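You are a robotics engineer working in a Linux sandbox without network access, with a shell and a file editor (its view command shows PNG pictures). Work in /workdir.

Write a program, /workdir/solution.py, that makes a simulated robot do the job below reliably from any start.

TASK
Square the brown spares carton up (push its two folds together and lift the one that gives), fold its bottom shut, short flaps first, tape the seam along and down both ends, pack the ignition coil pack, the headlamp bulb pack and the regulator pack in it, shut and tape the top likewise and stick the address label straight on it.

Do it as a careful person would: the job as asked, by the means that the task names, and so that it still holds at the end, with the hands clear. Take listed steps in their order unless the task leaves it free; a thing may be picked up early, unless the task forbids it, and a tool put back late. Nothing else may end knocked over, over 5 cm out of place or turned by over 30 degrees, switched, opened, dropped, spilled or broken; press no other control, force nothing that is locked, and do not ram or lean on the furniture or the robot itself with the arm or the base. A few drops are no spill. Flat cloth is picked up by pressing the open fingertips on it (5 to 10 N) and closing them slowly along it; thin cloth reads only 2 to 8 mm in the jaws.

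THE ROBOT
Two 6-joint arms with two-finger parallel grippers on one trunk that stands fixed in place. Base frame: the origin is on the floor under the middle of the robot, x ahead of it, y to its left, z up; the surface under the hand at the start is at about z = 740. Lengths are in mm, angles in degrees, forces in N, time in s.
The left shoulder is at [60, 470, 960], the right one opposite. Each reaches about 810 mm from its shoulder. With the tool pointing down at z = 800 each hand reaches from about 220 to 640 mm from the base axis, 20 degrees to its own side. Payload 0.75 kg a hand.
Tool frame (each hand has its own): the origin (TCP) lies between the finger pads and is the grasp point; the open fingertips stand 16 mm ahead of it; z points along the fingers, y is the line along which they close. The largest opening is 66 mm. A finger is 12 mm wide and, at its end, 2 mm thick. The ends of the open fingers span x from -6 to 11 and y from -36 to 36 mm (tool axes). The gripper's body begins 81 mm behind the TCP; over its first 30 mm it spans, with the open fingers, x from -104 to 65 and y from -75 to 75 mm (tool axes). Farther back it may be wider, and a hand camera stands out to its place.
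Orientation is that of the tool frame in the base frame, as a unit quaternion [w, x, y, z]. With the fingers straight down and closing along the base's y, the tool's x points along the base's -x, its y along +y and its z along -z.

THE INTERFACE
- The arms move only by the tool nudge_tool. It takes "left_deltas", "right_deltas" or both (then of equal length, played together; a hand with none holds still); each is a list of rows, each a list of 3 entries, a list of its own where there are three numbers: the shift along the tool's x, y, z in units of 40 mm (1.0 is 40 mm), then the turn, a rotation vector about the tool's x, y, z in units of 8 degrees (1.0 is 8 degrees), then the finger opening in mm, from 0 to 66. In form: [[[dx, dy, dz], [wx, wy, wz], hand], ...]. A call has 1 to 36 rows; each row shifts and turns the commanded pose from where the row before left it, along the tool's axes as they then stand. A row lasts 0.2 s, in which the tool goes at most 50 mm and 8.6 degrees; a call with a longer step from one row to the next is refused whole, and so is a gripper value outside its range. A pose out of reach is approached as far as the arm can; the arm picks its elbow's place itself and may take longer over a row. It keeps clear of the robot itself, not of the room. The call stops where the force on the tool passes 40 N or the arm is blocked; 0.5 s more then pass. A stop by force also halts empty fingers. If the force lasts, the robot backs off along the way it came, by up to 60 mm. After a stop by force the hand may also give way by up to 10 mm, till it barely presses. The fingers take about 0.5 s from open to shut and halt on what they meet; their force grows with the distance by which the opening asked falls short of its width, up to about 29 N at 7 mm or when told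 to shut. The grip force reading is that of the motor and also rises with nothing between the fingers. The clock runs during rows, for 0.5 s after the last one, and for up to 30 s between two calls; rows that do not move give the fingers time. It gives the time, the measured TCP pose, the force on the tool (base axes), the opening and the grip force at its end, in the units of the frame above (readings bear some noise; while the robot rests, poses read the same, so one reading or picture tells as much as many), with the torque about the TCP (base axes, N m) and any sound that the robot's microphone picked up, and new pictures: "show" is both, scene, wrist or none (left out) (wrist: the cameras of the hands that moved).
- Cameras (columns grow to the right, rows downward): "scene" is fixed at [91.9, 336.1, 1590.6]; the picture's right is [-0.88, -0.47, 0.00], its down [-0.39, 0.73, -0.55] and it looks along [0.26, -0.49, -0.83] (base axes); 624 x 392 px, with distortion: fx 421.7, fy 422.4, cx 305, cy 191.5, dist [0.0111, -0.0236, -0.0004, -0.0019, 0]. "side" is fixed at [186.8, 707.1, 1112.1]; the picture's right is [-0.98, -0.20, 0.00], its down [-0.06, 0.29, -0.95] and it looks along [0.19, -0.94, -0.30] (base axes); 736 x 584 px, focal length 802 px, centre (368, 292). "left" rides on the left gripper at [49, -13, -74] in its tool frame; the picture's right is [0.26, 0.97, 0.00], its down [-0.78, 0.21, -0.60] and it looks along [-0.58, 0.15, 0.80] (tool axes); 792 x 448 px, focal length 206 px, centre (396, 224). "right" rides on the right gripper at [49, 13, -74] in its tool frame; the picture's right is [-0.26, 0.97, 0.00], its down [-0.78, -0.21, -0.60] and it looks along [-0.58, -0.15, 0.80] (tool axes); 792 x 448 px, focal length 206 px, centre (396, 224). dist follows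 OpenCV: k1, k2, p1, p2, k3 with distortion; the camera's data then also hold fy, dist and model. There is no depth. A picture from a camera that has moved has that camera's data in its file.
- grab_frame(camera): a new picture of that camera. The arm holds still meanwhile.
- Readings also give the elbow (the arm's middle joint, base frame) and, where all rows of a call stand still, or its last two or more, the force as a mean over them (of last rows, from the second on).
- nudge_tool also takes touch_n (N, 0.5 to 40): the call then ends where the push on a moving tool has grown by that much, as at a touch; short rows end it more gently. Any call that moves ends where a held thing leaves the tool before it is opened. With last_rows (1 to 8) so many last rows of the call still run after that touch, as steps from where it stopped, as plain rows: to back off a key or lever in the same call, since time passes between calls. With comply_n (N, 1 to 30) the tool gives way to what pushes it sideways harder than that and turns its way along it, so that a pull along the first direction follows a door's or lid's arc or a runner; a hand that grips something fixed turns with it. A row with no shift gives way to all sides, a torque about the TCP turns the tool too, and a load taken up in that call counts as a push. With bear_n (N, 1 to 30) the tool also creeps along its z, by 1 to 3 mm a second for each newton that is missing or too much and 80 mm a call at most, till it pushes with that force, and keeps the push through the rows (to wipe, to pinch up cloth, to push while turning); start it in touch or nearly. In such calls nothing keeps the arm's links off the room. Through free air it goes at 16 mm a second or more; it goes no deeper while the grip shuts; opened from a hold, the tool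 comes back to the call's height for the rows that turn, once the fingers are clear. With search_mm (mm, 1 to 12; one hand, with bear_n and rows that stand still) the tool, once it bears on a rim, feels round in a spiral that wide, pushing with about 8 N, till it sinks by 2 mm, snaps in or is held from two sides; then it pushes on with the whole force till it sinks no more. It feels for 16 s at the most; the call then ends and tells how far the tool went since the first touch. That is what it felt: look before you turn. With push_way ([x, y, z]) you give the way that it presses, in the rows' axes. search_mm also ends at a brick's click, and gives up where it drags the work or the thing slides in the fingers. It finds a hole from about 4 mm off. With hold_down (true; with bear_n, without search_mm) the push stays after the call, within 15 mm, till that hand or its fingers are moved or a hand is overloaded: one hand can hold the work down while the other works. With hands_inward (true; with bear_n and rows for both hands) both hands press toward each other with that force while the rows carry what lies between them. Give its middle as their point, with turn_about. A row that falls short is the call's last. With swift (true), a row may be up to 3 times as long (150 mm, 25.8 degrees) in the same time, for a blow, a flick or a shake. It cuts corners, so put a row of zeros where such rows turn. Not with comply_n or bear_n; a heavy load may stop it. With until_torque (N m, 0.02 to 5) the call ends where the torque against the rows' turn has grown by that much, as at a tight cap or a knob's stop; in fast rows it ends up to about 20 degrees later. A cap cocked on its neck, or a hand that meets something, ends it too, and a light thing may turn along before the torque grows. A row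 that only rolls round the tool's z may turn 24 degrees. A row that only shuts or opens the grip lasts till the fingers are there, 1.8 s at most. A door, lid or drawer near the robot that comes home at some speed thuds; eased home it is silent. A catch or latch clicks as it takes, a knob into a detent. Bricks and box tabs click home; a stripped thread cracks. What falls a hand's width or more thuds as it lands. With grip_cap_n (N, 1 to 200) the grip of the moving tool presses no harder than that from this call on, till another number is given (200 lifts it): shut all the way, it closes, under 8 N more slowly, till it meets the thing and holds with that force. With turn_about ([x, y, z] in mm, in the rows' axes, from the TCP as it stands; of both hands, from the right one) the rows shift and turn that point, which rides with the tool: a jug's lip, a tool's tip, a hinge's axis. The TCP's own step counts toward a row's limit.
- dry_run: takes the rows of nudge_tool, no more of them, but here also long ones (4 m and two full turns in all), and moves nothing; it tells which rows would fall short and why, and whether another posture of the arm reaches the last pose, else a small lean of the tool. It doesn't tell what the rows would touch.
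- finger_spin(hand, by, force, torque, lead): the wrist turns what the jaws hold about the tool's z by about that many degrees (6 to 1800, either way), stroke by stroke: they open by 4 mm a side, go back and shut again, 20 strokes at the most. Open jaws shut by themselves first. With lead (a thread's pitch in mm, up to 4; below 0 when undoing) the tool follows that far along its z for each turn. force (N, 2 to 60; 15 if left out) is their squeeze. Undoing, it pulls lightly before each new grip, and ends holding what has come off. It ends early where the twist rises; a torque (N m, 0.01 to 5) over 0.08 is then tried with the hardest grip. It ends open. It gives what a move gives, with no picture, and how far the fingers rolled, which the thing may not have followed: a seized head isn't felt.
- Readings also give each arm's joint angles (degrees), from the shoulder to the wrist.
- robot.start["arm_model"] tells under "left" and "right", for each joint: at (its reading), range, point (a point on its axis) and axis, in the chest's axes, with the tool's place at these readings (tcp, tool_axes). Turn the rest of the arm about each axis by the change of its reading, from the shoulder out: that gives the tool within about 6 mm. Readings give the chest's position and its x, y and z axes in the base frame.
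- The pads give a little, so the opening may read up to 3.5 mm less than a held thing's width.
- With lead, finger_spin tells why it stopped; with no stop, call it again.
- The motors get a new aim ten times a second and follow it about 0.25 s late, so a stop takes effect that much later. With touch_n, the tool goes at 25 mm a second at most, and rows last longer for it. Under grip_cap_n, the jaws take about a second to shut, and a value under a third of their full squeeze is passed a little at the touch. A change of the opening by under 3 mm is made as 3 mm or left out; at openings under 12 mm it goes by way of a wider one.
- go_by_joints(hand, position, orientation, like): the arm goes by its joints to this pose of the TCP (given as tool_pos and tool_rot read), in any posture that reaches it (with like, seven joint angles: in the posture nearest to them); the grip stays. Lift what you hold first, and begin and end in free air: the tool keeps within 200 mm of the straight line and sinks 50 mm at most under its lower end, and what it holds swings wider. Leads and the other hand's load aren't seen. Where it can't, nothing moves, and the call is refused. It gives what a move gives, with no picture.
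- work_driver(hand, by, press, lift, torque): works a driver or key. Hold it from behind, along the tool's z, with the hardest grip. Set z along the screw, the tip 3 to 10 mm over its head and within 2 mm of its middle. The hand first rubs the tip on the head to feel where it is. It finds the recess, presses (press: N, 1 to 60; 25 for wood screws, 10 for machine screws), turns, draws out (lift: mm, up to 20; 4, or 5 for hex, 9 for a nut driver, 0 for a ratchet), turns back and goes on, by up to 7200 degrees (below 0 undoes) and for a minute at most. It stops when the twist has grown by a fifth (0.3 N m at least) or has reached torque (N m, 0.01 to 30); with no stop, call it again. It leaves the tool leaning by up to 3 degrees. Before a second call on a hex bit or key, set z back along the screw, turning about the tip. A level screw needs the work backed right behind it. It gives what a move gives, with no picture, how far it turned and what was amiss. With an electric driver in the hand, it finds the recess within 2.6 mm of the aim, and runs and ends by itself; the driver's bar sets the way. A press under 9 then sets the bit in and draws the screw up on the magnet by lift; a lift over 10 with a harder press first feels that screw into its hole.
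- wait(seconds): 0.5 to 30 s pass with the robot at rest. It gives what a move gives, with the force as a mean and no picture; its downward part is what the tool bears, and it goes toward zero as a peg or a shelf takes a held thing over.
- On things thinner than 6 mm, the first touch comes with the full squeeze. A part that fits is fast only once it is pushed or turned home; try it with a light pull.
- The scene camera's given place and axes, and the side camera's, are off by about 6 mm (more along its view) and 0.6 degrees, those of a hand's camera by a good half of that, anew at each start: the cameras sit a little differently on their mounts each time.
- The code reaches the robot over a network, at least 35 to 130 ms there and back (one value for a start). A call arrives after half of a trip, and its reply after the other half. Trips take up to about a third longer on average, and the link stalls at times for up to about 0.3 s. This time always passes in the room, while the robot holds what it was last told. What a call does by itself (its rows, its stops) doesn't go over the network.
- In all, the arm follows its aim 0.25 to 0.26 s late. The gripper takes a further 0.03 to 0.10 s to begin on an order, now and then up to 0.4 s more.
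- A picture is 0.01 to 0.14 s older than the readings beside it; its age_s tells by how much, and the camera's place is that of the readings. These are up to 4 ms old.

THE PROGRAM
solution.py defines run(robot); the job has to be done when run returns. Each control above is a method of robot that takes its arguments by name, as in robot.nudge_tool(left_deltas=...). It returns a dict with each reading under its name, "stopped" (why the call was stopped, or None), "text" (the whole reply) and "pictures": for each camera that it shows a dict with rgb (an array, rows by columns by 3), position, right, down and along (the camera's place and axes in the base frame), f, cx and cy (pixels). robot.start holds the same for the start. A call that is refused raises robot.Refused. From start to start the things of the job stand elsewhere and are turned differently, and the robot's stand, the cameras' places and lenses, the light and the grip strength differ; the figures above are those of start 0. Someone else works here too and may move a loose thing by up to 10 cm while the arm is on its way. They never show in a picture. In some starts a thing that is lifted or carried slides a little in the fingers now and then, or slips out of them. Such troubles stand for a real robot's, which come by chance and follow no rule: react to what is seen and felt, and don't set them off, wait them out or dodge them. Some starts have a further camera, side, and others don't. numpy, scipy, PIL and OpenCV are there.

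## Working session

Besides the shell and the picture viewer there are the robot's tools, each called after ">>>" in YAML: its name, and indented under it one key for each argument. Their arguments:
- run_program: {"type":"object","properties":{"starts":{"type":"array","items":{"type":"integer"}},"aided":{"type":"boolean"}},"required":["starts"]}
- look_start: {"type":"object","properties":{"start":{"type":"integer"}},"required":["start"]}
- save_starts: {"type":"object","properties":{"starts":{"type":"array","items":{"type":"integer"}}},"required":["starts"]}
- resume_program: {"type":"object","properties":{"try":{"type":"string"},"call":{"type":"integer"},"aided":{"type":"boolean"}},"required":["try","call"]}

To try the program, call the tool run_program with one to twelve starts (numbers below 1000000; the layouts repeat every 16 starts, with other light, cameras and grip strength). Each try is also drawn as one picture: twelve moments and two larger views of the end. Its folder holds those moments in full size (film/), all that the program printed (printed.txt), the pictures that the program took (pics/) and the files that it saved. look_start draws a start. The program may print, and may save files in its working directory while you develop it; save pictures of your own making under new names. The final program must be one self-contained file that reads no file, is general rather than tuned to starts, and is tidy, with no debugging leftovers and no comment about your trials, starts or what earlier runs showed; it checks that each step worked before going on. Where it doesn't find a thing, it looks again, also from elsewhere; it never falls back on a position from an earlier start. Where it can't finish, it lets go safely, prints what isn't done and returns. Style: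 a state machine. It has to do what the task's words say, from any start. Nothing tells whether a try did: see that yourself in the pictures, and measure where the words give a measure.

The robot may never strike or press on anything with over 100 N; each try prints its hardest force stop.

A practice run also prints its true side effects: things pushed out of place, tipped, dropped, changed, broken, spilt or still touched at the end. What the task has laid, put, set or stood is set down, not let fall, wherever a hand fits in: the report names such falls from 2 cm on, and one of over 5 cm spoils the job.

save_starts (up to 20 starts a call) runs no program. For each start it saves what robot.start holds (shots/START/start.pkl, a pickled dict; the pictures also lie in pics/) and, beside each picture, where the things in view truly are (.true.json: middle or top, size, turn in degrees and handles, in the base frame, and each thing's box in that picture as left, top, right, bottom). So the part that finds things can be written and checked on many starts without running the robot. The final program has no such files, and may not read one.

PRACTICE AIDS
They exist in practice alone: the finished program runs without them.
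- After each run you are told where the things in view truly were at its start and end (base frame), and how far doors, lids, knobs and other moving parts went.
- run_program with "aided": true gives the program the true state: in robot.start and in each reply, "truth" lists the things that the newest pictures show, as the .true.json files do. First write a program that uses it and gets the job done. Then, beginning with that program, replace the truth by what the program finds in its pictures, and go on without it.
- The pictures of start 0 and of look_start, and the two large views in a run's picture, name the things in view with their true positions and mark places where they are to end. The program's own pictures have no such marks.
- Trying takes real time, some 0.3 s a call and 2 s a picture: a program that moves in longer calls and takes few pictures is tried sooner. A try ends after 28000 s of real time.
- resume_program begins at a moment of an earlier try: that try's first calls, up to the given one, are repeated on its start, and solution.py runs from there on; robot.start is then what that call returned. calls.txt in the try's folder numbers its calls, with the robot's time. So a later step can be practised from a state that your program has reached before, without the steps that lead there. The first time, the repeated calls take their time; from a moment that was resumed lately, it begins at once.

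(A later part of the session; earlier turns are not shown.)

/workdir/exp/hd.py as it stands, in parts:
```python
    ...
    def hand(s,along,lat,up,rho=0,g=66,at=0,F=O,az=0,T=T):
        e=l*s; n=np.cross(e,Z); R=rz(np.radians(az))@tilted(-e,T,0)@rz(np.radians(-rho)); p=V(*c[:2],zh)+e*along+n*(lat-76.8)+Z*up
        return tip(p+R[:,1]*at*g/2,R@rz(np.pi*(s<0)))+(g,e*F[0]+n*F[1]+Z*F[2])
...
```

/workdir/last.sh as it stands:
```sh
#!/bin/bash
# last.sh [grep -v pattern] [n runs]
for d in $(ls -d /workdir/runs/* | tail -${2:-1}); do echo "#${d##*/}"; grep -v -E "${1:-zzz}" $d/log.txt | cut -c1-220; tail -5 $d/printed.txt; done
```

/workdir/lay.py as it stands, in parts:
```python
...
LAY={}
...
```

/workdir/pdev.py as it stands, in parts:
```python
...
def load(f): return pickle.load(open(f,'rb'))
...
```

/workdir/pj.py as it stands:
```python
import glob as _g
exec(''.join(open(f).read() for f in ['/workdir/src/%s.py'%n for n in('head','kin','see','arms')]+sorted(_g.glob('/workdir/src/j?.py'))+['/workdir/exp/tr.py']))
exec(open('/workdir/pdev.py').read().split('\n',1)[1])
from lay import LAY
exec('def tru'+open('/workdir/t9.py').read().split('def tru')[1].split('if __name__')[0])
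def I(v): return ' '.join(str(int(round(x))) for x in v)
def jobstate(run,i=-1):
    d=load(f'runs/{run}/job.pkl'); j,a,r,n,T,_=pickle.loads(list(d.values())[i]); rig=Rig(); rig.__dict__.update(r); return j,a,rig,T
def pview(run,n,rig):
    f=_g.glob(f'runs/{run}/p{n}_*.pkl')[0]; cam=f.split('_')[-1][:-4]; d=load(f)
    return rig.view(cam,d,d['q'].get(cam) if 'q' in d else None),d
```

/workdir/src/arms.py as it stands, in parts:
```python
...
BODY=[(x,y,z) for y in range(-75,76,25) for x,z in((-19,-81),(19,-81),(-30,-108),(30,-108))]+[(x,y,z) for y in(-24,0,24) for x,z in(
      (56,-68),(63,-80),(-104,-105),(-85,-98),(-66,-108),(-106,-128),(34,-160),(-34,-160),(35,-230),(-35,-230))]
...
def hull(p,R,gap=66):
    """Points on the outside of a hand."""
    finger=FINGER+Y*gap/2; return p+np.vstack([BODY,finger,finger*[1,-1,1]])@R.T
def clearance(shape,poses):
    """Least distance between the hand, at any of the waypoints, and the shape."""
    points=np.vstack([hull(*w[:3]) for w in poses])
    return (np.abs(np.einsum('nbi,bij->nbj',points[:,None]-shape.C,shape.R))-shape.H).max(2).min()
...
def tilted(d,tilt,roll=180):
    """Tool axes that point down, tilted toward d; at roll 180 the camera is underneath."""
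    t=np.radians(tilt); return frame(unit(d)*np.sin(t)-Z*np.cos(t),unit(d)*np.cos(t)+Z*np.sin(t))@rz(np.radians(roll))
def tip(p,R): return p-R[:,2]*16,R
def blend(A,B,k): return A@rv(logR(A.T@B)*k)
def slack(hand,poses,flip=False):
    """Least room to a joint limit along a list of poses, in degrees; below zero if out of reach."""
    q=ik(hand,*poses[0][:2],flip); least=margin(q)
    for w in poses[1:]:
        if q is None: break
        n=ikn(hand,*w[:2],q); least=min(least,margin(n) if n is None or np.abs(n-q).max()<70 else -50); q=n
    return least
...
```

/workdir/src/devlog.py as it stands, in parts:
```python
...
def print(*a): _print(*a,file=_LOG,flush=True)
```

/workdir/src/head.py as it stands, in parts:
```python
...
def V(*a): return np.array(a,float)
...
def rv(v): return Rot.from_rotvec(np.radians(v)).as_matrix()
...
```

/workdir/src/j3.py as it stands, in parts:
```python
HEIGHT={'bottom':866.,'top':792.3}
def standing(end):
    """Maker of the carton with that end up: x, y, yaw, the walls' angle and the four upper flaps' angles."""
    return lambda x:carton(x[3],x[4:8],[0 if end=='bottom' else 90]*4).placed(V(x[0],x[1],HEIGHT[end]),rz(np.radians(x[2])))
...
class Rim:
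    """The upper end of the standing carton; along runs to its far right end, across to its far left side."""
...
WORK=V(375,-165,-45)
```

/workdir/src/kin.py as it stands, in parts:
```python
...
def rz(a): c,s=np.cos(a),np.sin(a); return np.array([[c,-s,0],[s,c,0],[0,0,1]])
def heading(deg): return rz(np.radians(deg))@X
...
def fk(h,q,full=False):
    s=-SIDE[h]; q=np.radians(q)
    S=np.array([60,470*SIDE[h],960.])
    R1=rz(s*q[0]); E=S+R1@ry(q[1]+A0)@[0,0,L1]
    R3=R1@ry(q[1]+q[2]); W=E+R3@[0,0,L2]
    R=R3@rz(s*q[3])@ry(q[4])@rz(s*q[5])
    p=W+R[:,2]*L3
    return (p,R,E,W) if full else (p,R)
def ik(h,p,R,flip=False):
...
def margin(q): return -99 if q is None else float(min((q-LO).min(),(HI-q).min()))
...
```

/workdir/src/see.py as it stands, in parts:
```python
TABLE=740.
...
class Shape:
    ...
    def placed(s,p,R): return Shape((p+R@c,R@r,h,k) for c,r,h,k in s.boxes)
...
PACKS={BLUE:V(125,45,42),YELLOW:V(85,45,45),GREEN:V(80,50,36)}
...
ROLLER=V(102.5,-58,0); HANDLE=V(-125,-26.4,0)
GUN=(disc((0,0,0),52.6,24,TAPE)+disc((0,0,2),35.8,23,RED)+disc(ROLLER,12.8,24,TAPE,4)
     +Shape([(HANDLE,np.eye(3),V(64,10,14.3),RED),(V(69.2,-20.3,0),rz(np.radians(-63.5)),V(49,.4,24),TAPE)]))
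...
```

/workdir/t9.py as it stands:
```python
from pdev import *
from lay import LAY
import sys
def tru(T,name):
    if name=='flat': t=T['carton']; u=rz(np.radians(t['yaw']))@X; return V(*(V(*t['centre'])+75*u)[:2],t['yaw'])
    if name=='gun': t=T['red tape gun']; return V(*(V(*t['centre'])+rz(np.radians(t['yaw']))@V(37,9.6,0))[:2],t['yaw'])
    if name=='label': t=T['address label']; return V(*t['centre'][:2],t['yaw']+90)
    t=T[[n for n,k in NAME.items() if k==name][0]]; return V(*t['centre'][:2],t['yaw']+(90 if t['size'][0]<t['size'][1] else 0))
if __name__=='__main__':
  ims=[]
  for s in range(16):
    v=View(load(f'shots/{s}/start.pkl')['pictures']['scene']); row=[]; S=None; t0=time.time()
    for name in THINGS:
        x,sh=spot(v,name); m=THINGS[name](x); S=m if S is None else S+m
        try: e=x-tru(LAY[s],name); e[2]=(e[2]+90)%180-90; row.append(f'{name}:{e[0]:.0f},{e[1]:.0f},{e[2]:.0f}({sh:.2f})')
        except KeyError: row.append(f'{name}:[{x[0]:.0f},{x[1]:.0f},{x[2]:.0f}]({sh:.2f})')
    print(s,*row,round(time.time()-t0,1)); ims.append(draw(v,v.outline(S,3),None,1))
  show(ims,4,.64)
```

```bash
cd /workdir; ./last.sh
```

```text
#073_start10
resumed (np.float64(0.40000000000009095), '/workdir/runs/072_start10/job.pkl')
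== crease_short call 74 t=144 real=0
   found 77 [338.7, -201.7, -45.9, 86.5, 1.5, 1.3, 48.5, 42.9] [0.8 0.8] 0.59
   T  c 338 -197 866 l -46/0 hz -1.00 th 87 B 1/0/46/43 T 0/-/0/0 | l e -1 -1 -7 f -1 2 1 g66 r e -1 0 1 f 0 0 -1 g66
   T  c 338 -197 866 l -46/0 hz -1.00 th 87 B 1/-1/46/131 T 0/2/-/0 | l e 1 3 -1 f 0 -1 0 g66 r e -1 -1 1 f 1 1 -4 g46
  STOP 84 stopped in row 8 (right hand): the held thing left the tool; the commanded pose is now the measured one
   T  c 332 -200 866 l -42/0 hz -1.00 th 87 B 1/-1/46/171 T 0/1/-/0 | l e 2 2 0 f 0 0 0 g66 r e 0 0 0 f 0 0 -2 g9
   T d1 c 330 -199 867 l -42/0 hz -1.00 th 87 B 0/-1/46/172 T 0/1/-/0 | l e 2 3 0 f 0 -1 0 g66 r e 0 0 0 f 0 0 -2 g7
   T  c 334 -203 866 l -42/0 hz -1.00 th 87 B 0/-1/46/130 T 0/1/-/0 | l e 2 3 0 f 0 -1 0 g66 r e 1 0 0 f -1 0 0 g47
   T  c 333 -201 866 l -42/0 hz -1.00 th 87 B 0/-1/46/118 T 0/1/-/0 | l e 2 3 0 f 0 -1 0 g66 r e 0 -1 1 f -1 0 0 g47
   T  c 333 -203 866 l -43/-0 hz -1.00 th 87 B 0/-1/132/96 T 0/1/0/- | l e 2 3 0 f 0 -1 0 g66 r e 2 -1 1 f -1 1 -4 g47
   T  c 330 -205 867 l -44/-0 hz -1.00 th 87 B 0/-1/167/96 T 1/1/0/- | l e 2 3 0 f 0 -1 0 g66 r e 2 -2 -1 f -1 1 -1 g12
   T d-1 c 331 -205 867 l -44/-0 hz -1.00 th 87 B 0/-1/172/96 T 1/1/0/- | l e 2 3 0 f 0 -1 0 g66 r e 2 -1 0 f 0 3 -2 g8
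   T  c 329 -204 866 l -45/-0 hz -1.00 th 87 B 0/-1/132/96 T 1/1/0/- | l e 2 3 0 f 0 -1 0 g66 r e 1 -1 0 f 0 1 -1 g46
   T  c 327 -202 866 l -44/-0 hz -1.00 th 87 B 0/-1/97/96 T 1/1/0/- | l e 2 3 0 f 0 -1 0 g66 r e -1 0 1 f 0 1 -1 g46
   T  c 327 -202 866 l -44/-0 hz -1.00 th 87 B 0/-1/97/96 T 1/1/0/- | l e 2 3 0 f 0 -1 0 g66 r e -1 0 1 f 0 1 -1 g46
== long_flaps call 106 t=194 real=63
   found 111 [328.3, -206.6, -44.7, 85.9, 1.4, 0.5, 94.1, 93.8] [0.9 1.2] 0.6
   T  c 327 -202 866 l -44/0 hz -1.00 th 87 B 0/-1/97/96 T 1/1/0/0 | l e 4 0 -4 f 0 -1 1 g66 r e -2 -2 2 f 1 2 -3 g66
   T lo c 333 -203 866 l -45/-0 hz -1.00 th 87 B 90/90/96/96 T 1/0/0/- | l e -3 -2 0 f 2 -2 -6 g66 r e -1 0 -1 f 1 1 -6 g66
   found 120 [334.8, -203.5, -45.3, 90.3, 49.2, 47.2, 91.8, 91.0] [0.9 1. ] 0.71
   T  c 333 -203 866 l -45/0 hz -1.00 th 87 B 46/47/96/96 T 1/1/-/0 | l e 1 -2 -9 f -3 5 4 g66 r e 2 0 2 f 0 1 -2 g66
== take_gun call 117 t=207 real=83
== end call 121 t=207 real=83
```

```bash
cd /workdir
ls runs/059_start0 | grep -v -E 'png|pkl'; cat exp/e1.py | tail -30; cat exp/e2.py | tail -30; cut -c1-200 runs/059_start0/printed.txt | grep -v TRUTH | tail -40
```

```text
calls.txt
film
log.txt
pics
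printed.txt
solution.py
def run(robot):
    A=Arms(robot); c,B,th=box(A,'b'); l=B[:,0]; zh=c[2]+50.5; hand=mkhand(c,l,zh); h='right'
    A.both([hand(-1,110,76.8,60),hand(-1,160,76.8,110)],[hand(1,110,76.8,60),hand(1,140,76.8,120)],free=False); box(A,'f0')
    n=np.cross(l,Z)
    def P(inn,up,g,F=O):
        R=tilted(n,12,180); R=R if True else R
        return tip(V(*c[:2],zh-3.5)+l*(111.7-inn+g/2)+n*12+Z*up,R)+(g,F)
    print(n,ik(h,*P(40,60,50)[:2]))
    A.play({h:A.over(h,*P(40,70,50)[:2],zh+60,flip=False)}); A.path(h,[P(40,40,50)])
    A.path(h,[P(40,0,50,-Z*4)],step=6,free=False); box(A,'f1')
    A.path(h,[P(40,-25,46,-Z*5)],step=5,free=False); box(A,'f2')
    for g in(30,18,8,0):
        A.path(h,[P(g-4,-32,g,-Z*3)]*4,step=3,free=False); box(A,f'g{g}')
    A.path(h,[P(30,-32,40)]*3,free=False); A.path(h,[P(36,90,46)],step=10,free=False); box(A,'f3')
def run(robot):
    A=Arms(robot); A.verbose=False; rng=np.random.default_rng(int(robot.start['left_tool_pos'][0]*10)); D=[]
    for i in range(50):
        paths={}
        for h in SIDE:
            for _ in range(1000):
                if i%3==0:
                    p=V(rng.uniform(300,520),SIDE[h]*rng.uniform(170,420),rng.uniform(900,1080)); R=rv(rng.uniform(-1,1,3)*[35,35,50])@frame(-Z,-X)
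                else:
                    s=rng.choice([4,10,30]); p=A.cmd[h][0]+rng.normal(size=3)*s; R=rv(rng.normal(size=3)*s/6)@A.cmd[h][1]
                if p[2]<890 or abs(p[1])<160: continue
                w=A.line(h,[(p,R)],rng.choice([8,25]) if i%3 else 30,6); Q=[ik(h,*a) for a in w]
                if min(margin(q) for q in Q)>8 and min(q[4] for q in Q)>20: break
            paths[h]=w
        c0=dict(A.cmd)
        A.play(paths)
        D.append(dict(c0=c0,paths=paths,now={a:b for a,b in A.now.items() if a!='pictures'}))
        if i%10==9: D[-1]['wait']={a:b for a,b in robot.wait(seconds=2).items() if a!='pictures'}
    pickle.dump((dict((a,b) for a,b in robot.start.items() if a!='pictures'),D),open('fr.pkl','wb'))
```

```bash
cd /workdir; cat lay.py | head -20; cat pdev.py; cat two.py; python3 -c "
from pj import *
for s in range(16): print(s, 'gun',I(tru(LAY[s],'gun')),'|',*[I(tru(LAY[s],k))+' |' for k in (*PACKS,'label')])
"
```

```text
from dev import *
LAY={}
for s in range(16):
    T={}
    for f in sorted(glob.glob(f'/workdir/shots/{s}/pics/*.true.json')):
        d=json.load(open(f)); d=d if isinstance(d,list) else d.get('things',d)
        for t in d: T[t['name'].replace('brown spares ','')]=t
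    LAY[s]=T
if __name__=='__main__':
    print([k for k in LAY[0] if 'flap' not in k and 'wall' not in k]); 
    for s,T in LAY.items():
        g=[t for n,t in T.items() if 'gun' in n or 'tape' in n]
        if s==0: print(g)
        f=lambda n:(I(T[n]['centre'][:2])+'/'+str(round(T[n]['yaw']))) if n in T else '-'
        I=lambda v:','.join(str(round(x)) for x in v)
        print(s,'C',f('carton'),'B',f('small goods board'),'F',f('label feeder'),'L',f('carton leaflet'),'G',[(I(t['centre'][:2]),t['yaw'],t.get('handles') or t.get('handle')) for t in g])
exec(open('/workdir/src/head.py').read()+open('/workdir/src/kin.py').read()+open('/workdir/src/see.py').read()+open('/workdir/src/arms.py').read()+open('/workdir/exp/tr.py').read())
import json,glob
NAME={'ignition coil pack':BLUE,'headlamp bulb pack':YELLOW,'regulator pack':GREEN}
def load(f): return pickle.load(open(f,'rb'))
def truth(*ds): return {t['name'].replace('brown spares ',''):t for d in ds for t in d['truth']}
def tcarton(T):
    c,B,th=truthbox(T); a=lambda e:[T.get(f'carton {k} {e} flap',{}).get('now',0) for k in('front','back','left','right')]
    if th<5:
        u=rz(np.radians(T['carton']['yaw']))@X
        if 'carton back wall' in T: u=unit((V(*T['carton back wall']['centre'])-T['carton']['centre'])*[1,1,0]+u*100)
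        c=V(*T['carton']['centre'][:2],746.1)+u*75; B=np.column_stack([u,Z,np.cross(u,Z)])
    return carton(th,a('top'),a('bottom')).placed(c,B)
def tpacks(T):
    o=None
    for n,k in NAME.items():
        if n in T:
            t=T[n]; b=block(PACKS[k],k).placed(V(*t['centre'][:2],t['foot_top_z'][0]),rz(np.radians(t['yaw']+(90 if t['size'][0]<t['size'][1] else 0)))); o=b if o is None else o+b
    return o
def draw(v,o,found=None,k=2,box=None):
    im=cv2.resize(v.rgb[:,:,::-1].copy(),None,fx=k,fy=k,interpolation=cv2.INTER_CUBIC)
    for i,u in enumerate(o['uv']):
        cv2.circle(im,tuple(int(x) for x in u*k),1,(255,0,255) if o['rim'][i] else (255,255,0),-1)
        if found is not None and found[1][i]>.3: cv2.circle(im,tuple(int(x) for x in found[0][i]*k),1,(0,255,0),-1)
    if box: a=(o['uv'].min(0)-15).clip(0)*k; im=im[int(a[1]):int(a[1])+box[1],int(a[0]):int(a[0])+box[0]]
    return im
def show(ims,nc=2,s=1):
    h=max(i.shape[0] for i in ims); w=max(i.shape[1] for i in ims); M=np.zeros(((len(ims)+nc-1)//nc*h,nc*w,3),np.uint8)
    for k,i in enumerate(ims): M[k//nc*h:k//nc*h+i.shape[0],k%nc*w:k%nc*w+i.shape[1]]=i
    cv2.imwrite('/workdir/v/m.png',M if s==1 else cv2.resize(M,None,fx=s,fy=s,interpolation=cv2.INTER_AREA))
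def campose(v,S,ang=7,spread=(10,10,10,4,4,4)):
    o=v.outline(S,8); P=S.points(o['box'],o['local']); i=o['rim']; best=(-9,None)
    g=np.arange(-ang,ang+.1,1.); G=np.stack(np.meshgrid(g,g,g),-1).reshape(-1,3); Rs=Rot.from_rotvec(G,degrees=True).as_matrix()
    uv=np.array([v.project(P[i],R=v.R@r) for r in Rs]); sc=0
    for k in set(o['kind']):
        j=o['kind'][i]==k
        if j.any():
            m=cv2.GaussianBlur(v.maps[k],(0,0),2); sc=sc+np.nan_to_num(lookup(m,uv[:,j]-o['n'][i][j]*4)-lookup(m,uv[:,j]+o['n'][i][j]*4)).sum(1)
    p0,R0=v.p,v.R; x=np.r_[0,0,0,G[sc.argmax()]]
    for reach in(10,7,5,3,3):
        v.p,v.R=p0+x[:3],R0@rv(x[3:]); o=v.outline(S); uv,w=v.find(o,reach); P=S.points(o['box'],o['local'])
        x,H,r=solve(lambda x:(w,((v.project(P,p0+x[:3],R0@rv(x[3:]))-uv)*o['n']).sum(1)),x,V(*spread),np.zeros(6),max(.7,reach/4))
    v.p,v.R=p0+x[:3],R0@rv(x[3:]); return x,H,(w*(np.abs(r)<1.5)).sum(),len(w),o,(uv,w)
import sys,cv2,numpy as np,glob
# two.py name... : scene crop + side for each name, one row each
d=sorted(glob.glob('/workdir/runs/*'))[-1]; rows=[]
for n in sys.argv[1:]:
    a=cv2.imread(f'{d}/{n}c.png'); b=cv2.imread(f'{d}/{n}i.png')
    if a is None: continue
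    a=cv2.resize(a[0:280,170:450],None,fx=1.5,fy=1.5,interpolation=cv2.INTER_CUBIC); b=b[:420,150:600]; r=np.hstack([a,b]); cv2.putText(r,n,(3,14),0,.5,(0,255,255),1); rows.append(r)
if len(rows)%2 and len(rows)>1: rows.append(rows[0]*0)
M=np.vstack([np.hstack(rows[i:i+2]) for i in range(0,len(rows),2)]) if rows else np.zeros((20,20,3),np.uint8)
cv2.imwrite('/workdir/v/m.png',M)Traceback (most recent call last):
  File "<string>", line 3, in <module>
    for s in range(16): print(s, 'gun',I(tru(LAY[s],'gun')),'|',*[I(tru(LAY[s],k))+' |' for k in (*PACKS,'label')])
                                         ~~~^^^^^^^^^^^^^^
  File "<string>", line 3, in tru
KeyError: 'red tape gun'
```

```bash
cd /workdir; for r in 058 059; do sed -n '/^def run/,$p' runs/${r}_start0/solution.py | cut -c1-260; grep -v TRUTH runs/${r}_start0/log.txt | cut -c1-170 | tail -32; done; python3 -c "
import pickle;d=pickle.load(open('lay.pkl','rb')); 
for s in d: print(s,{k:[round(float(a)) for a in v] for k,v in d[s].items()})"
```

```text
def run(robot):
    A=Arms(robot); h='right'
    c,B=gunsee(A,'b')
    t=-unit(B[:,0]*[1,1,0]); C=c+Z*52; held=inhand(A)
    G=lambda al,up,lean,F=O:gunat(held,C+t*al+Z*up,t,lean,F)
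    A.path(h,[G(-230,60,20),G(-300,-90,25)],step=20); A.pic('right','r5')
    A.path(h,[G(-330,-130,10)],step=20); A.pic('right','r6')
resumed (np.float64(1.0999999999999943), '/workdir/runs/057_start0/states.pkl')
BOX b [ 362.1 -153.1  866.2] l [-0.16, -0.99, -0.0] h [0.0, 0.0, -1.0] th 87.6
    red tape gun {'centre': [341.0, -291.0, 1120.0], 'size': [307.0, 125.0, 58.0], 'yaw': 87.0, 'tilt': 89, 'foot_top_z': [958.0, 1282.0], 'handles': [[342.0, -290.0, 121
   roller [ 352.5 -214.5  993.6] in tool [-61.9 -23.7 205.9] turn [-3.6 16.  -1.8]
233.2 r 314 -395 1038 err 0 -1 1 est 1 0 0 g 21.6 
234.8 r 301 -476 1005 err 0 2 1 est 1 -1 -2 g 21.6 
def run(robot):
    A=Arms(robot); h='right'; A.sync('left')
    c,B=gunsee(A,'b'); hand=mkhand(c,B[:,0],c[2]+50.5)
    t=-unit(B[:,0]*[1,1,0]); C=c+Z*52; held=inhand(A)
    A.path('left',[hand(-1,80,76.8,40,0,36,0,O,0,45)]); A.path('left',[hand(-1,80,76.8,6,0,36,0,O,0,45),hand(-1,80,76.8,6,0,36,0,-Z*20,0,45)],step=8,free=False)
    G=lambda al,up,lean,F=O:gunat(held,C+t*al+Z*up,t,lean,F)
    def rep(n):
        c,B=gunsee(A,n); H=inhand(A); p,R=A.pose(h); r=p+R@H[1]-c; print('   => along',round(r@t),'up',round(r[2]-52),'F',A.force(h))
    A.path(h,[G(-200,-50,10),G(-145,-50,-3)],step=20); rep('g0'); held=inhand(A)
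    A.path(h,[G(-123,-50,-3),G(-123,-50,-3,t*3)],step=4,free=False); rep('g1')
    A.path(h,[G(-115,-50,-3,t*6)],step=4,free=False); rep('g2')
    A.path(h,[G(-115,-30,-3,t*6)],step=4,free=False); rep('g3')
    A.path(h,[G(-108,-30,-3,t*9)],step=4,free=False);A.path(h,[G(-108,-10,-3,t*9)],step=4,free=False); rep('g4')
    A.path(h,[G(-150,-10,-3)],step=4,free=False); A.pic('right','r5')
    A.path(h,[G(-280,-60,15)],step=10); A.pic('right','r6')
243.7 r 325 -341 1077 err 1 0 0 est -1 -1 1 g 21.6 
BOX g0 [ 362.  -153.1  866.3] l [-0.16, -0.99, -0.0] h [0.0, 0.0, -1.0] th 87.6
    red tape gun {'centre': [332.0, -353.0, 1002.0], 'size': [307.0, 125.0, 58.0], 'yaw': 79.0, 'tilt': 90, 'foot_top_z': [844.0, 1160.0], 'handles': [[332.0, -343.0, 109
   roller [ 345.2 -288.8  869.1] in tool [-63.1 -22.5 205. ] turn [-3.8 16.  -1.9]
   => along -137 up -49 F [6.5 6.4 1.3]
   roller [ 345.2 -288.8  869.1] in tool [-63.1 -22.5 205. ] turn [-3.8 16.  -1.9]
246.1 r 329 -321 1078 err 1 1 0 est 0 5 1 g 21.6 
BOX g1 [ 362.  -153.1  866.3] l [-0.16, -0.99, -0.0] h [0.0, 0.0, -1.0] th 87.6
    red tape gun {'centre': [335.0, -335.0, 1003.0], 'size': [307.0, 125.0, 58.0], 'yaw': 95.0, 'tilt': 89, 'foot_top_z': [846.0, 1160.0], 'handles': [[337.0, -322.0, 109
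   roller [ 345.9 -275.3  867.8] in tool [-61.1 -19.9 205.9] turn [-4.7 16.3 -2.4]
   => along -123 up -50 F [-7.4 -8.  -9. ]
247.3 r 330 -310 1078 err 1 4 0 est 0 7 2 g 22.6 
BOX g2 [ 362.  -153.1  866.3] l [-0.16, -0.99, -0.0] h [0.0, 0.0, -1.0] th 87.6
    red tape gun {'centre': [335.0, -327.0, 1004.0], 'size': [307.0, 125.0, 58.0], 'yaw': -154.0, 'tilt': 90, 'foot_top_z': [850.0, 1158.0], 'handles': [[338.0, -310.0, 1
   roller [ 345.3 -273.2  866.3] in tool [-62.4  -6.9 206.3] turn [-7.8 16.  -4. ]
   => along -121 up -52 F [-7.4 -9.9 -7.7]
249.1 r 331 -310 1097 err 2 5 -1 est -3 6 5 g 22.6 
   >> heard: rip
BOX g3 [ 362.4 -152.5  866.6] l [-0.16, -0.99, 0.0] h [-0.0, -0.0, -1.0] th 87.6
    red tape gun {'centre': [336.0, -327.0, 1022.0], 'size': [307.0, 125.0, 58.0], 'yaw': -147.0, 'tilt': 90, 'foot_top_z': [868.0, 1176.0], 'handles': [[339.0, -309.0, 1
   roller [ 345.4 -274.2  883.9] in tool [-63.1  -4.8 206.9] turn [-8.3 15.8 -4.2]
   => along -123 up -35 F [ -7.4  -7.7 -11.1]
250.3 r 334 -306 1098 err 5 1 -1 est -3 12 6 g 23.6 
   >> heard: rip
251.9 r 336 -303 1118 err 6 5 0 est -5 10 6 g 23.6 
BOX g4 [ 369.1 -148.9  870.5] l [-0.16, -0.99, 0.04] h [-0.01, -0.04, -1.0] th 87.6
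    red tape gun {'centre': [342.0, -321.0, 1043.0], 'size': [307.0, 125.0, 58.0], 'yaw': -140.0, 'tilt': 89, 'foot_top_z': [889.0, 1198.0], 'handles': [[344.0, -302.0, 1
   roller [ 354.5 -269.9  904.5] in tool [-61.1   0.1 208. ] turn [-9.4 16.5 -4.7]
   => along -122 up -18 F [ -7.2 -14.4 -13.1]
254.8 r 322 -349 1118 err -1 0 -1 est 1 -1 1 g 21.6 
257.0 r 311 -413 1072 err -2 -2 -1 est 0 1 1 g 21.6 
   >> heard: snap
0 {'flat': [387, -225, -90], 'label': [506, 120, 0], 1: [332, 198, 0], 2: [287, 90, -90], 3: [377, 90, -90], 'gun': [447, -495, 10]}
1 {'flat': [423, -220, -103], 'label': [546, 183, -4], 1: [372, 278, 6], 2: [339, 166, -84], 3: [429, 176, -84], 'gun': [531, -483, 20]}
2 {'flat': [403, -175, -97], 'label': [591, 197, -28], 1: [395, 219, -2], 2: [345, 113, -92], 3: [435, 109, -92], 'gun': [485, -481, 15]}
3 {'flat': [439, -216, -85], 'label': [590, 170, 7], 1: [382, 248, 0], 2: [337, 140, -90], 3: [427, 140, -90], 'gun': [473, -551, 7]}
4 {'flat': [432, -139, -81], 'label': [534, 213, -21], 1: [370, 322, -14], 2: [300, 229, -104], 3: [387, 207, -104], 'gun': [466, -451, 14]}
5 {'flat': [464, -196, -85], 'label': [582, 211, -8], 1: [398, 261, -6], 2: [342, 158, -96], 3: [431, 149, -96], 'gun': [507, -462, 19]}
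6 {'flat': [380, -175, -111], 'label': [493, 209, 16], 1: [332, 248, 0], 2: [287, 140, -90], 3: [377, 140, -90], 'gun': [479, -497, 32]}
7 {'flat': [451, -199, -87], 'label': [590, 185, 27], 1: [340, 198, 82], 2: [441, 138, -8], 3: [453, 227, -8], 'gun': [496, -409, 32]}
8 {'flat': [382, -275, -93], 'label': [508, 98, -25], 1: [346, 240, -7], 2: [288, 138, -97], 3: [378, 127, -97], 'gun': [466, -521, 16]}
9 {'flat': [501, -224, -80], 'label': [590, 92, -1], 1: [393, 215, -8], 2: [333, 115, -98], 3: [422, 102, -98], 'gun': [489, -539, 5]}
10 {'flat': [467, -283, -94], 'label': [567, 110, 10], 1: [372, 110, 15], 2: [356, -6, -75], 3: [443, 17, -75], 'gun': [519, -556, 12]}
11 {'flat': [364, -254, -99], 'label': [533, 99, 6], 1: [337, 222, -3], 2: [286, 117, -93], 3: [375, 112, -93], 'gun': [440, -583, 18]}
12 {'flat': [439, -291, -80], 'label': [552, 95, 14], 1: [378, 177, 3], 2: [340, 66, -87], 3: [430, 72, -87], 'gun': [517, -619, -19]}
13 {'flat': [481, -229, -80], 'label': [569, 112, -26], 1: [391, 176, -10], 2: [328, 78, -100], 3: [417, 62, -100], 'gun': [480, -530, 2]}
14 {'flat': [465, -213, -85], 'label': [571, 178, -20], 1: [382, 248, 0], 2: [337, 140, -90], 3: [427, 140, -90], 'gun': [480, -417, -29]}
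15 {'flat': [444, -221, -97], 'label': [598, 151, -18], 1: [428, 263, -25], 2: [341, 184, -115], 3: [422, 146, -115], 'gun': [485, -452, -9]}
```

```bash
cd /workdir; cat > src/j4.py <<'E'

GUN_GRIP=V(-80,-26.4,1); GUN_WEIGHT=5.5
def gun_grasp(x):
    """The pose in which the right hand takes the lying gun by the front of its handle."""
    p=V(x[0],x[1],TABLE+29)+rz(np.radians(x[2]))@GUN_GRIP
    return next((w for d in(0,4,-4,8,-8,12,-12) if slack('right',gun_lift(*(w:=tip(p,tilted(heading(x[2]+d),15,0))),x[2]))>3),w)
def gun_lift(p,R,yaw):
    """The gun turns in the fingertips, its head on the table, until its handle bears on the hand."""
    u=heading(yaw); return [(p+190*(u*(1-np.cos(t))+Z*np.sin(t)),R) for t in np.radians(np.linspace(0,56,15))]
def gun_in_hand(x):
    """The gun's place and axes in the tool frame, from its three turns and three shifts in the fingers."""
    G=tilted(X,x[0],0).T@rv((x[1],0,x[2])); return Z*16-G@(GUN_GRIP+x[3:6]),G
def gun_at(rim,held,along,up,lean,push=O):
    """Waypoint that puts the roller's middle over the seam, the handle leaning toward the near end; the gun gives under a push."""
    at,G=gun_in_hand(held); l=np.radians(lean); a=rim.along*np.sin(l)-Z*np.cos(l); b=rim.along*np.cos(l)+Z*np.sin(l)
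    roller=at+G@ROLLER; R=np.column_stack([a,b,np.cross(a,b)])@G.T
    return rim.at(along,0,up)-R@roller+b*(push@b)*2.3,R,None,np.r_[push,np.cross(R@roller/1000,push)]
E
cat > o6.py <<'E'
from pj import *
import sys
def dense(P): return [(a[0]+(b[0]-a[0])*k,blend(a[1],b[1],k)) for a,b in zip(P,P[1:]) for k in(0,.25,.5,.75)]+[P[-1]]
P=pickle.load(open('lay.pkl','rb'))
if __name__=='__main__':
  for s in P:
    x=P[s]['gun']; w=gun_grasp(x); print(s,I(ik('right',*w)),round(slack('right',gun_lift(*w,x[2]))),round(slack('right',[w,(w[0]+Z*110,w[1])])),end=' | ')
  held=V(67,0,0,0,0,0); path=[(165,-50,5),(125,-50,-3),(125,20,0),(100,25,10),(0,14,15),(-100,14,25),(-125,14,35),(-125,-20,42),(-125,-50,42),(-125,-50,55),(-125,-50,25),(-165,-50,25),(-165,40,25)]
  print()
  for W in((375,-165,-45),(355,-215,-45)):
    for end in HEIGHT:
        rim=Rim(V(*W,88),end); print(W,end,[round(margin(ik('right',*gun_at(rim,held,*w)[:2]))) for w in path]); 
  rim=Rim(V(375,-165,-45,88),'bottom')
  for w in path: q=ik('right',*gun_at(rim,held,*w)[:2]); print(w,I(q),'wrist',I(fk('right',q,True)[3]))
E
python3 o6.py
```

```text
Traceback (most recent call last):
  File "/workdir/o6.py", line 7, in <module>
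    x=P[s]['gun']; w=gun_grasp(x); print(s,I(ik('right',*w)),round(slack('right',gun_lift(*w,x[2]))),round(slack('right',[w,(w[0]+Z*110,w[1])])),end=' | ')
                     ~~~~~~~~~^^^
  File "<string>", line 670, in gun_grasp
UnboundLocalError: cannot access local variable 'w' where it is not associated with a value
```

```bash
cd /workdir; python3 - <<'E'
p='/workdir/src/j4.py'; t=open(p).read()
a=t.index('    return next((w for d'); b=t.index('def gun_lift')
t=t[:a]+'''    poses=[tip(p,tilted(heading(x[2]+d),15,0)) for d in(0,4,-4,8,-8,12,-12)]
    return max(poses,key=lambda w:min(4,slack('right',[w]+gun_lift(*w,x[2]))))
'''+t[b:]
open(p,'w').write(t)
E
python3 o6.py
```

```text
0 -16 12 139 23 17 132 18 28 | 1 -14 23 118 18 28 131 26 36 | 2 -13 17 130 20 21 134 21 31 | 3 -24 17 130 21 21 131 23 33 | 4 -8 14 135 19 18 140 15 23 | 5 -11 20 125 19 24 134 22 32 | 6 -21 20 123 25 29 107 43 50 | 7 -6 20 124 21 26 124 29 40 | 8 -22 16 131 24 22 121 29 41 | 9 -20 18 129 18 21 139 18 26 | 10 -23 23 118 18 27 130 26 36 | 11 -35 18 129 27 27 104 43 49 | 12 -23 21 121 8 23 161 8 10 | 13 -18 16 132 16 19 146 13 19 | 14 19 16 131 -27 25 -108 38 47 | 15 3 14 135 -11 17 -158 6 10 | 
(375, -165, -45) bottom [59, 56, 44, 48, 48, 35, 26, 26, 30, 21, 43, 39, 22]
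(375, -165, -45) top [62, 61, 58, 63, 61, 47, 37, 35, 38, 24, 53, 49, 36]
(355, -215, -45) bottom [60, 56, 45, 50, 49, 37, 29, 29, 33, 24, 45, 41, 26]
(355, -215, -45) top [68, 66, 59, 64, 63, 49, 39, 38, 41, 31, 56, 52, 39]
(165, -50, 5) 19 6 84 6 67 -28 wrist 430 -341 1249
(125, -50, -3) 18 7 83 14 70 -29 wrist 439 -350 1245
(125, 20, 0) 20 7 70 10 82 -24 wrist 425 -336 1318
(100, 25, 10) 33 1 76 -5 78 -14 wrist 361 -271 1322
(0, 14, 15) 55 0 81 -18 78 7 wrist 266 -177 1307
(-100, 14, 25) 78 12 68 -33 91 24 wrist 150 -61 1289
(-125, 14, 35) 86 23 57 -42 100 27 wrist 90 -1 1261
(-125, -20, 42) 90 29 60 -46 100 31 wrist 63 27 1201
(-125, -50, 42) 90 29 65 -46 96 35 wrist 63 27 1171
(-125, -50, 55) 94 42 55 -55 105 33 wrist 18 71 1111
(-125, -50, 25) 80 14 77 -33 83 33 wrist 133 -43 1225
(-165, -50, 25) 84 20 70 -33 87 35 wrist 104 -15 1225
(-165, 40, 25) 84 24 46 -34 104 24 wrist 104 -15 1315
```

```bash
cd /workdir; cat > o7.py <<'E'
from o6 import *
from scipy.spatial.distance import cdist
import itertools
held=V(67,0,0,0,0,0); path=[(0,14,15),(-60,14,20),(-100,14,25),(-125,14,35),(-125,-20,42),(-125,-50,42),(-125,-50,50),(-125,-50,25)]
out=[]
for off,tilt,roll,al in itertools.product((25,35,45,55,65),(35,45,55),(90,135,180,225,270),(-30,0,30)):
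    res=[]
    for W in((375,-165,-45),(355,-215,-45)):
        rim=Rim(V(*W,88),'bottom'); R=tilted(heading(rim.yaw-off),tilt,roll); w=tip(rim.at(al,48,4),R)+(0,)
        q=ik('left',*w[:2]); m=min(margin(q),margin(ik('left',w[0]+Z*60,R)))
        if m<0: res.append((m,0,0,0)); continue
        H=hull(*w); _,_,E,Wr=fk('left',q,True); g=99; hh=999
        for a in path:
            p,Rr=gun_at(rim,held,*a)[:2]; at,G=gun_in_hand(held); g=min(g,clearance(GUN.placed(p+Rr@at,Rr@G),[w])); hh=min(hh,cdist(H,hull(p,Rr,20)).min())
        box=standing('bottom')(V(*W,88,90,90,90,90)); body=clearance(box,[w]) if 0 else (np.abs(np.einsum('nbi,bij->nbj',(w[0]+np.array(BODY)@R.T)[:,None]-box.C,box.R))-box.H).max(2).min()
        res.append((m,g,hh,body))
    r=np.min(res,0)
    if r[0]>5: out.append((min(r[1],r[3]+10),off,tilt,roll,al,*r))
for o in sorted(out)[::-1][:22]: print(I(o[1:5]),'| slack,gun,hand,box',I(o[5:]))
E
python3 o7.py
```

```text
55 55 135 -30 | slack,gun,hand,box 18 22 81 22
55 55 180 -30 | slack,gun,hand,box 18 20 77 38
45 55 180 0 | slack,gun,hand,box 15 19 69 24
45 55 180 -30 | slack,gun,hand,box 24 19 65 24
55 55 225 -30 | slack,gun,hand,box 18 19 53 33
55 55 90 -30 | slack,gun,hand,box 18 17 95 31
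45 55 135 -30 | slack,gun,hand,box 24 17 65 18
45 55 135 0 | slack,gun,hand,box 15 17 80 18
45 55 90 0 | slack,gun,hand,box 15 16 94 31
45 55 90 -30 | slack,gun,hand,box 24 16 85 31
45 45 90 -30 | slack,gun,hand,box 20 14 74 35
45 55 270 -30 | slack,gun,hand,box 7 11 47 33
45 55 270 0 | slack,gun,hand,box 14 11 54 33
45 45 180 -30 | slack,gun,hand,box 20 10 53 24
35 55 90 -30 | slack,gun,hand,box 27 10 78 21
35 55 90 0 | slack,gun,hand,box 20 10 86 18
45 55 225 0 | slack,gun,hand,box 15 7 55 25
45 55 225 -30 | slack,gun,hand,box 24 7 38 30
45 45 135 -30 | slack,gun,hand,box 20 6 55 24
35 55 135 -30 | slack,gun,hand,box 27 2 52 15
35 55 135 0 | slack,gun,hand,box 20 2 70 9
35 55 180 -30 | slack,gun,hand,box 27 2 52 16
```

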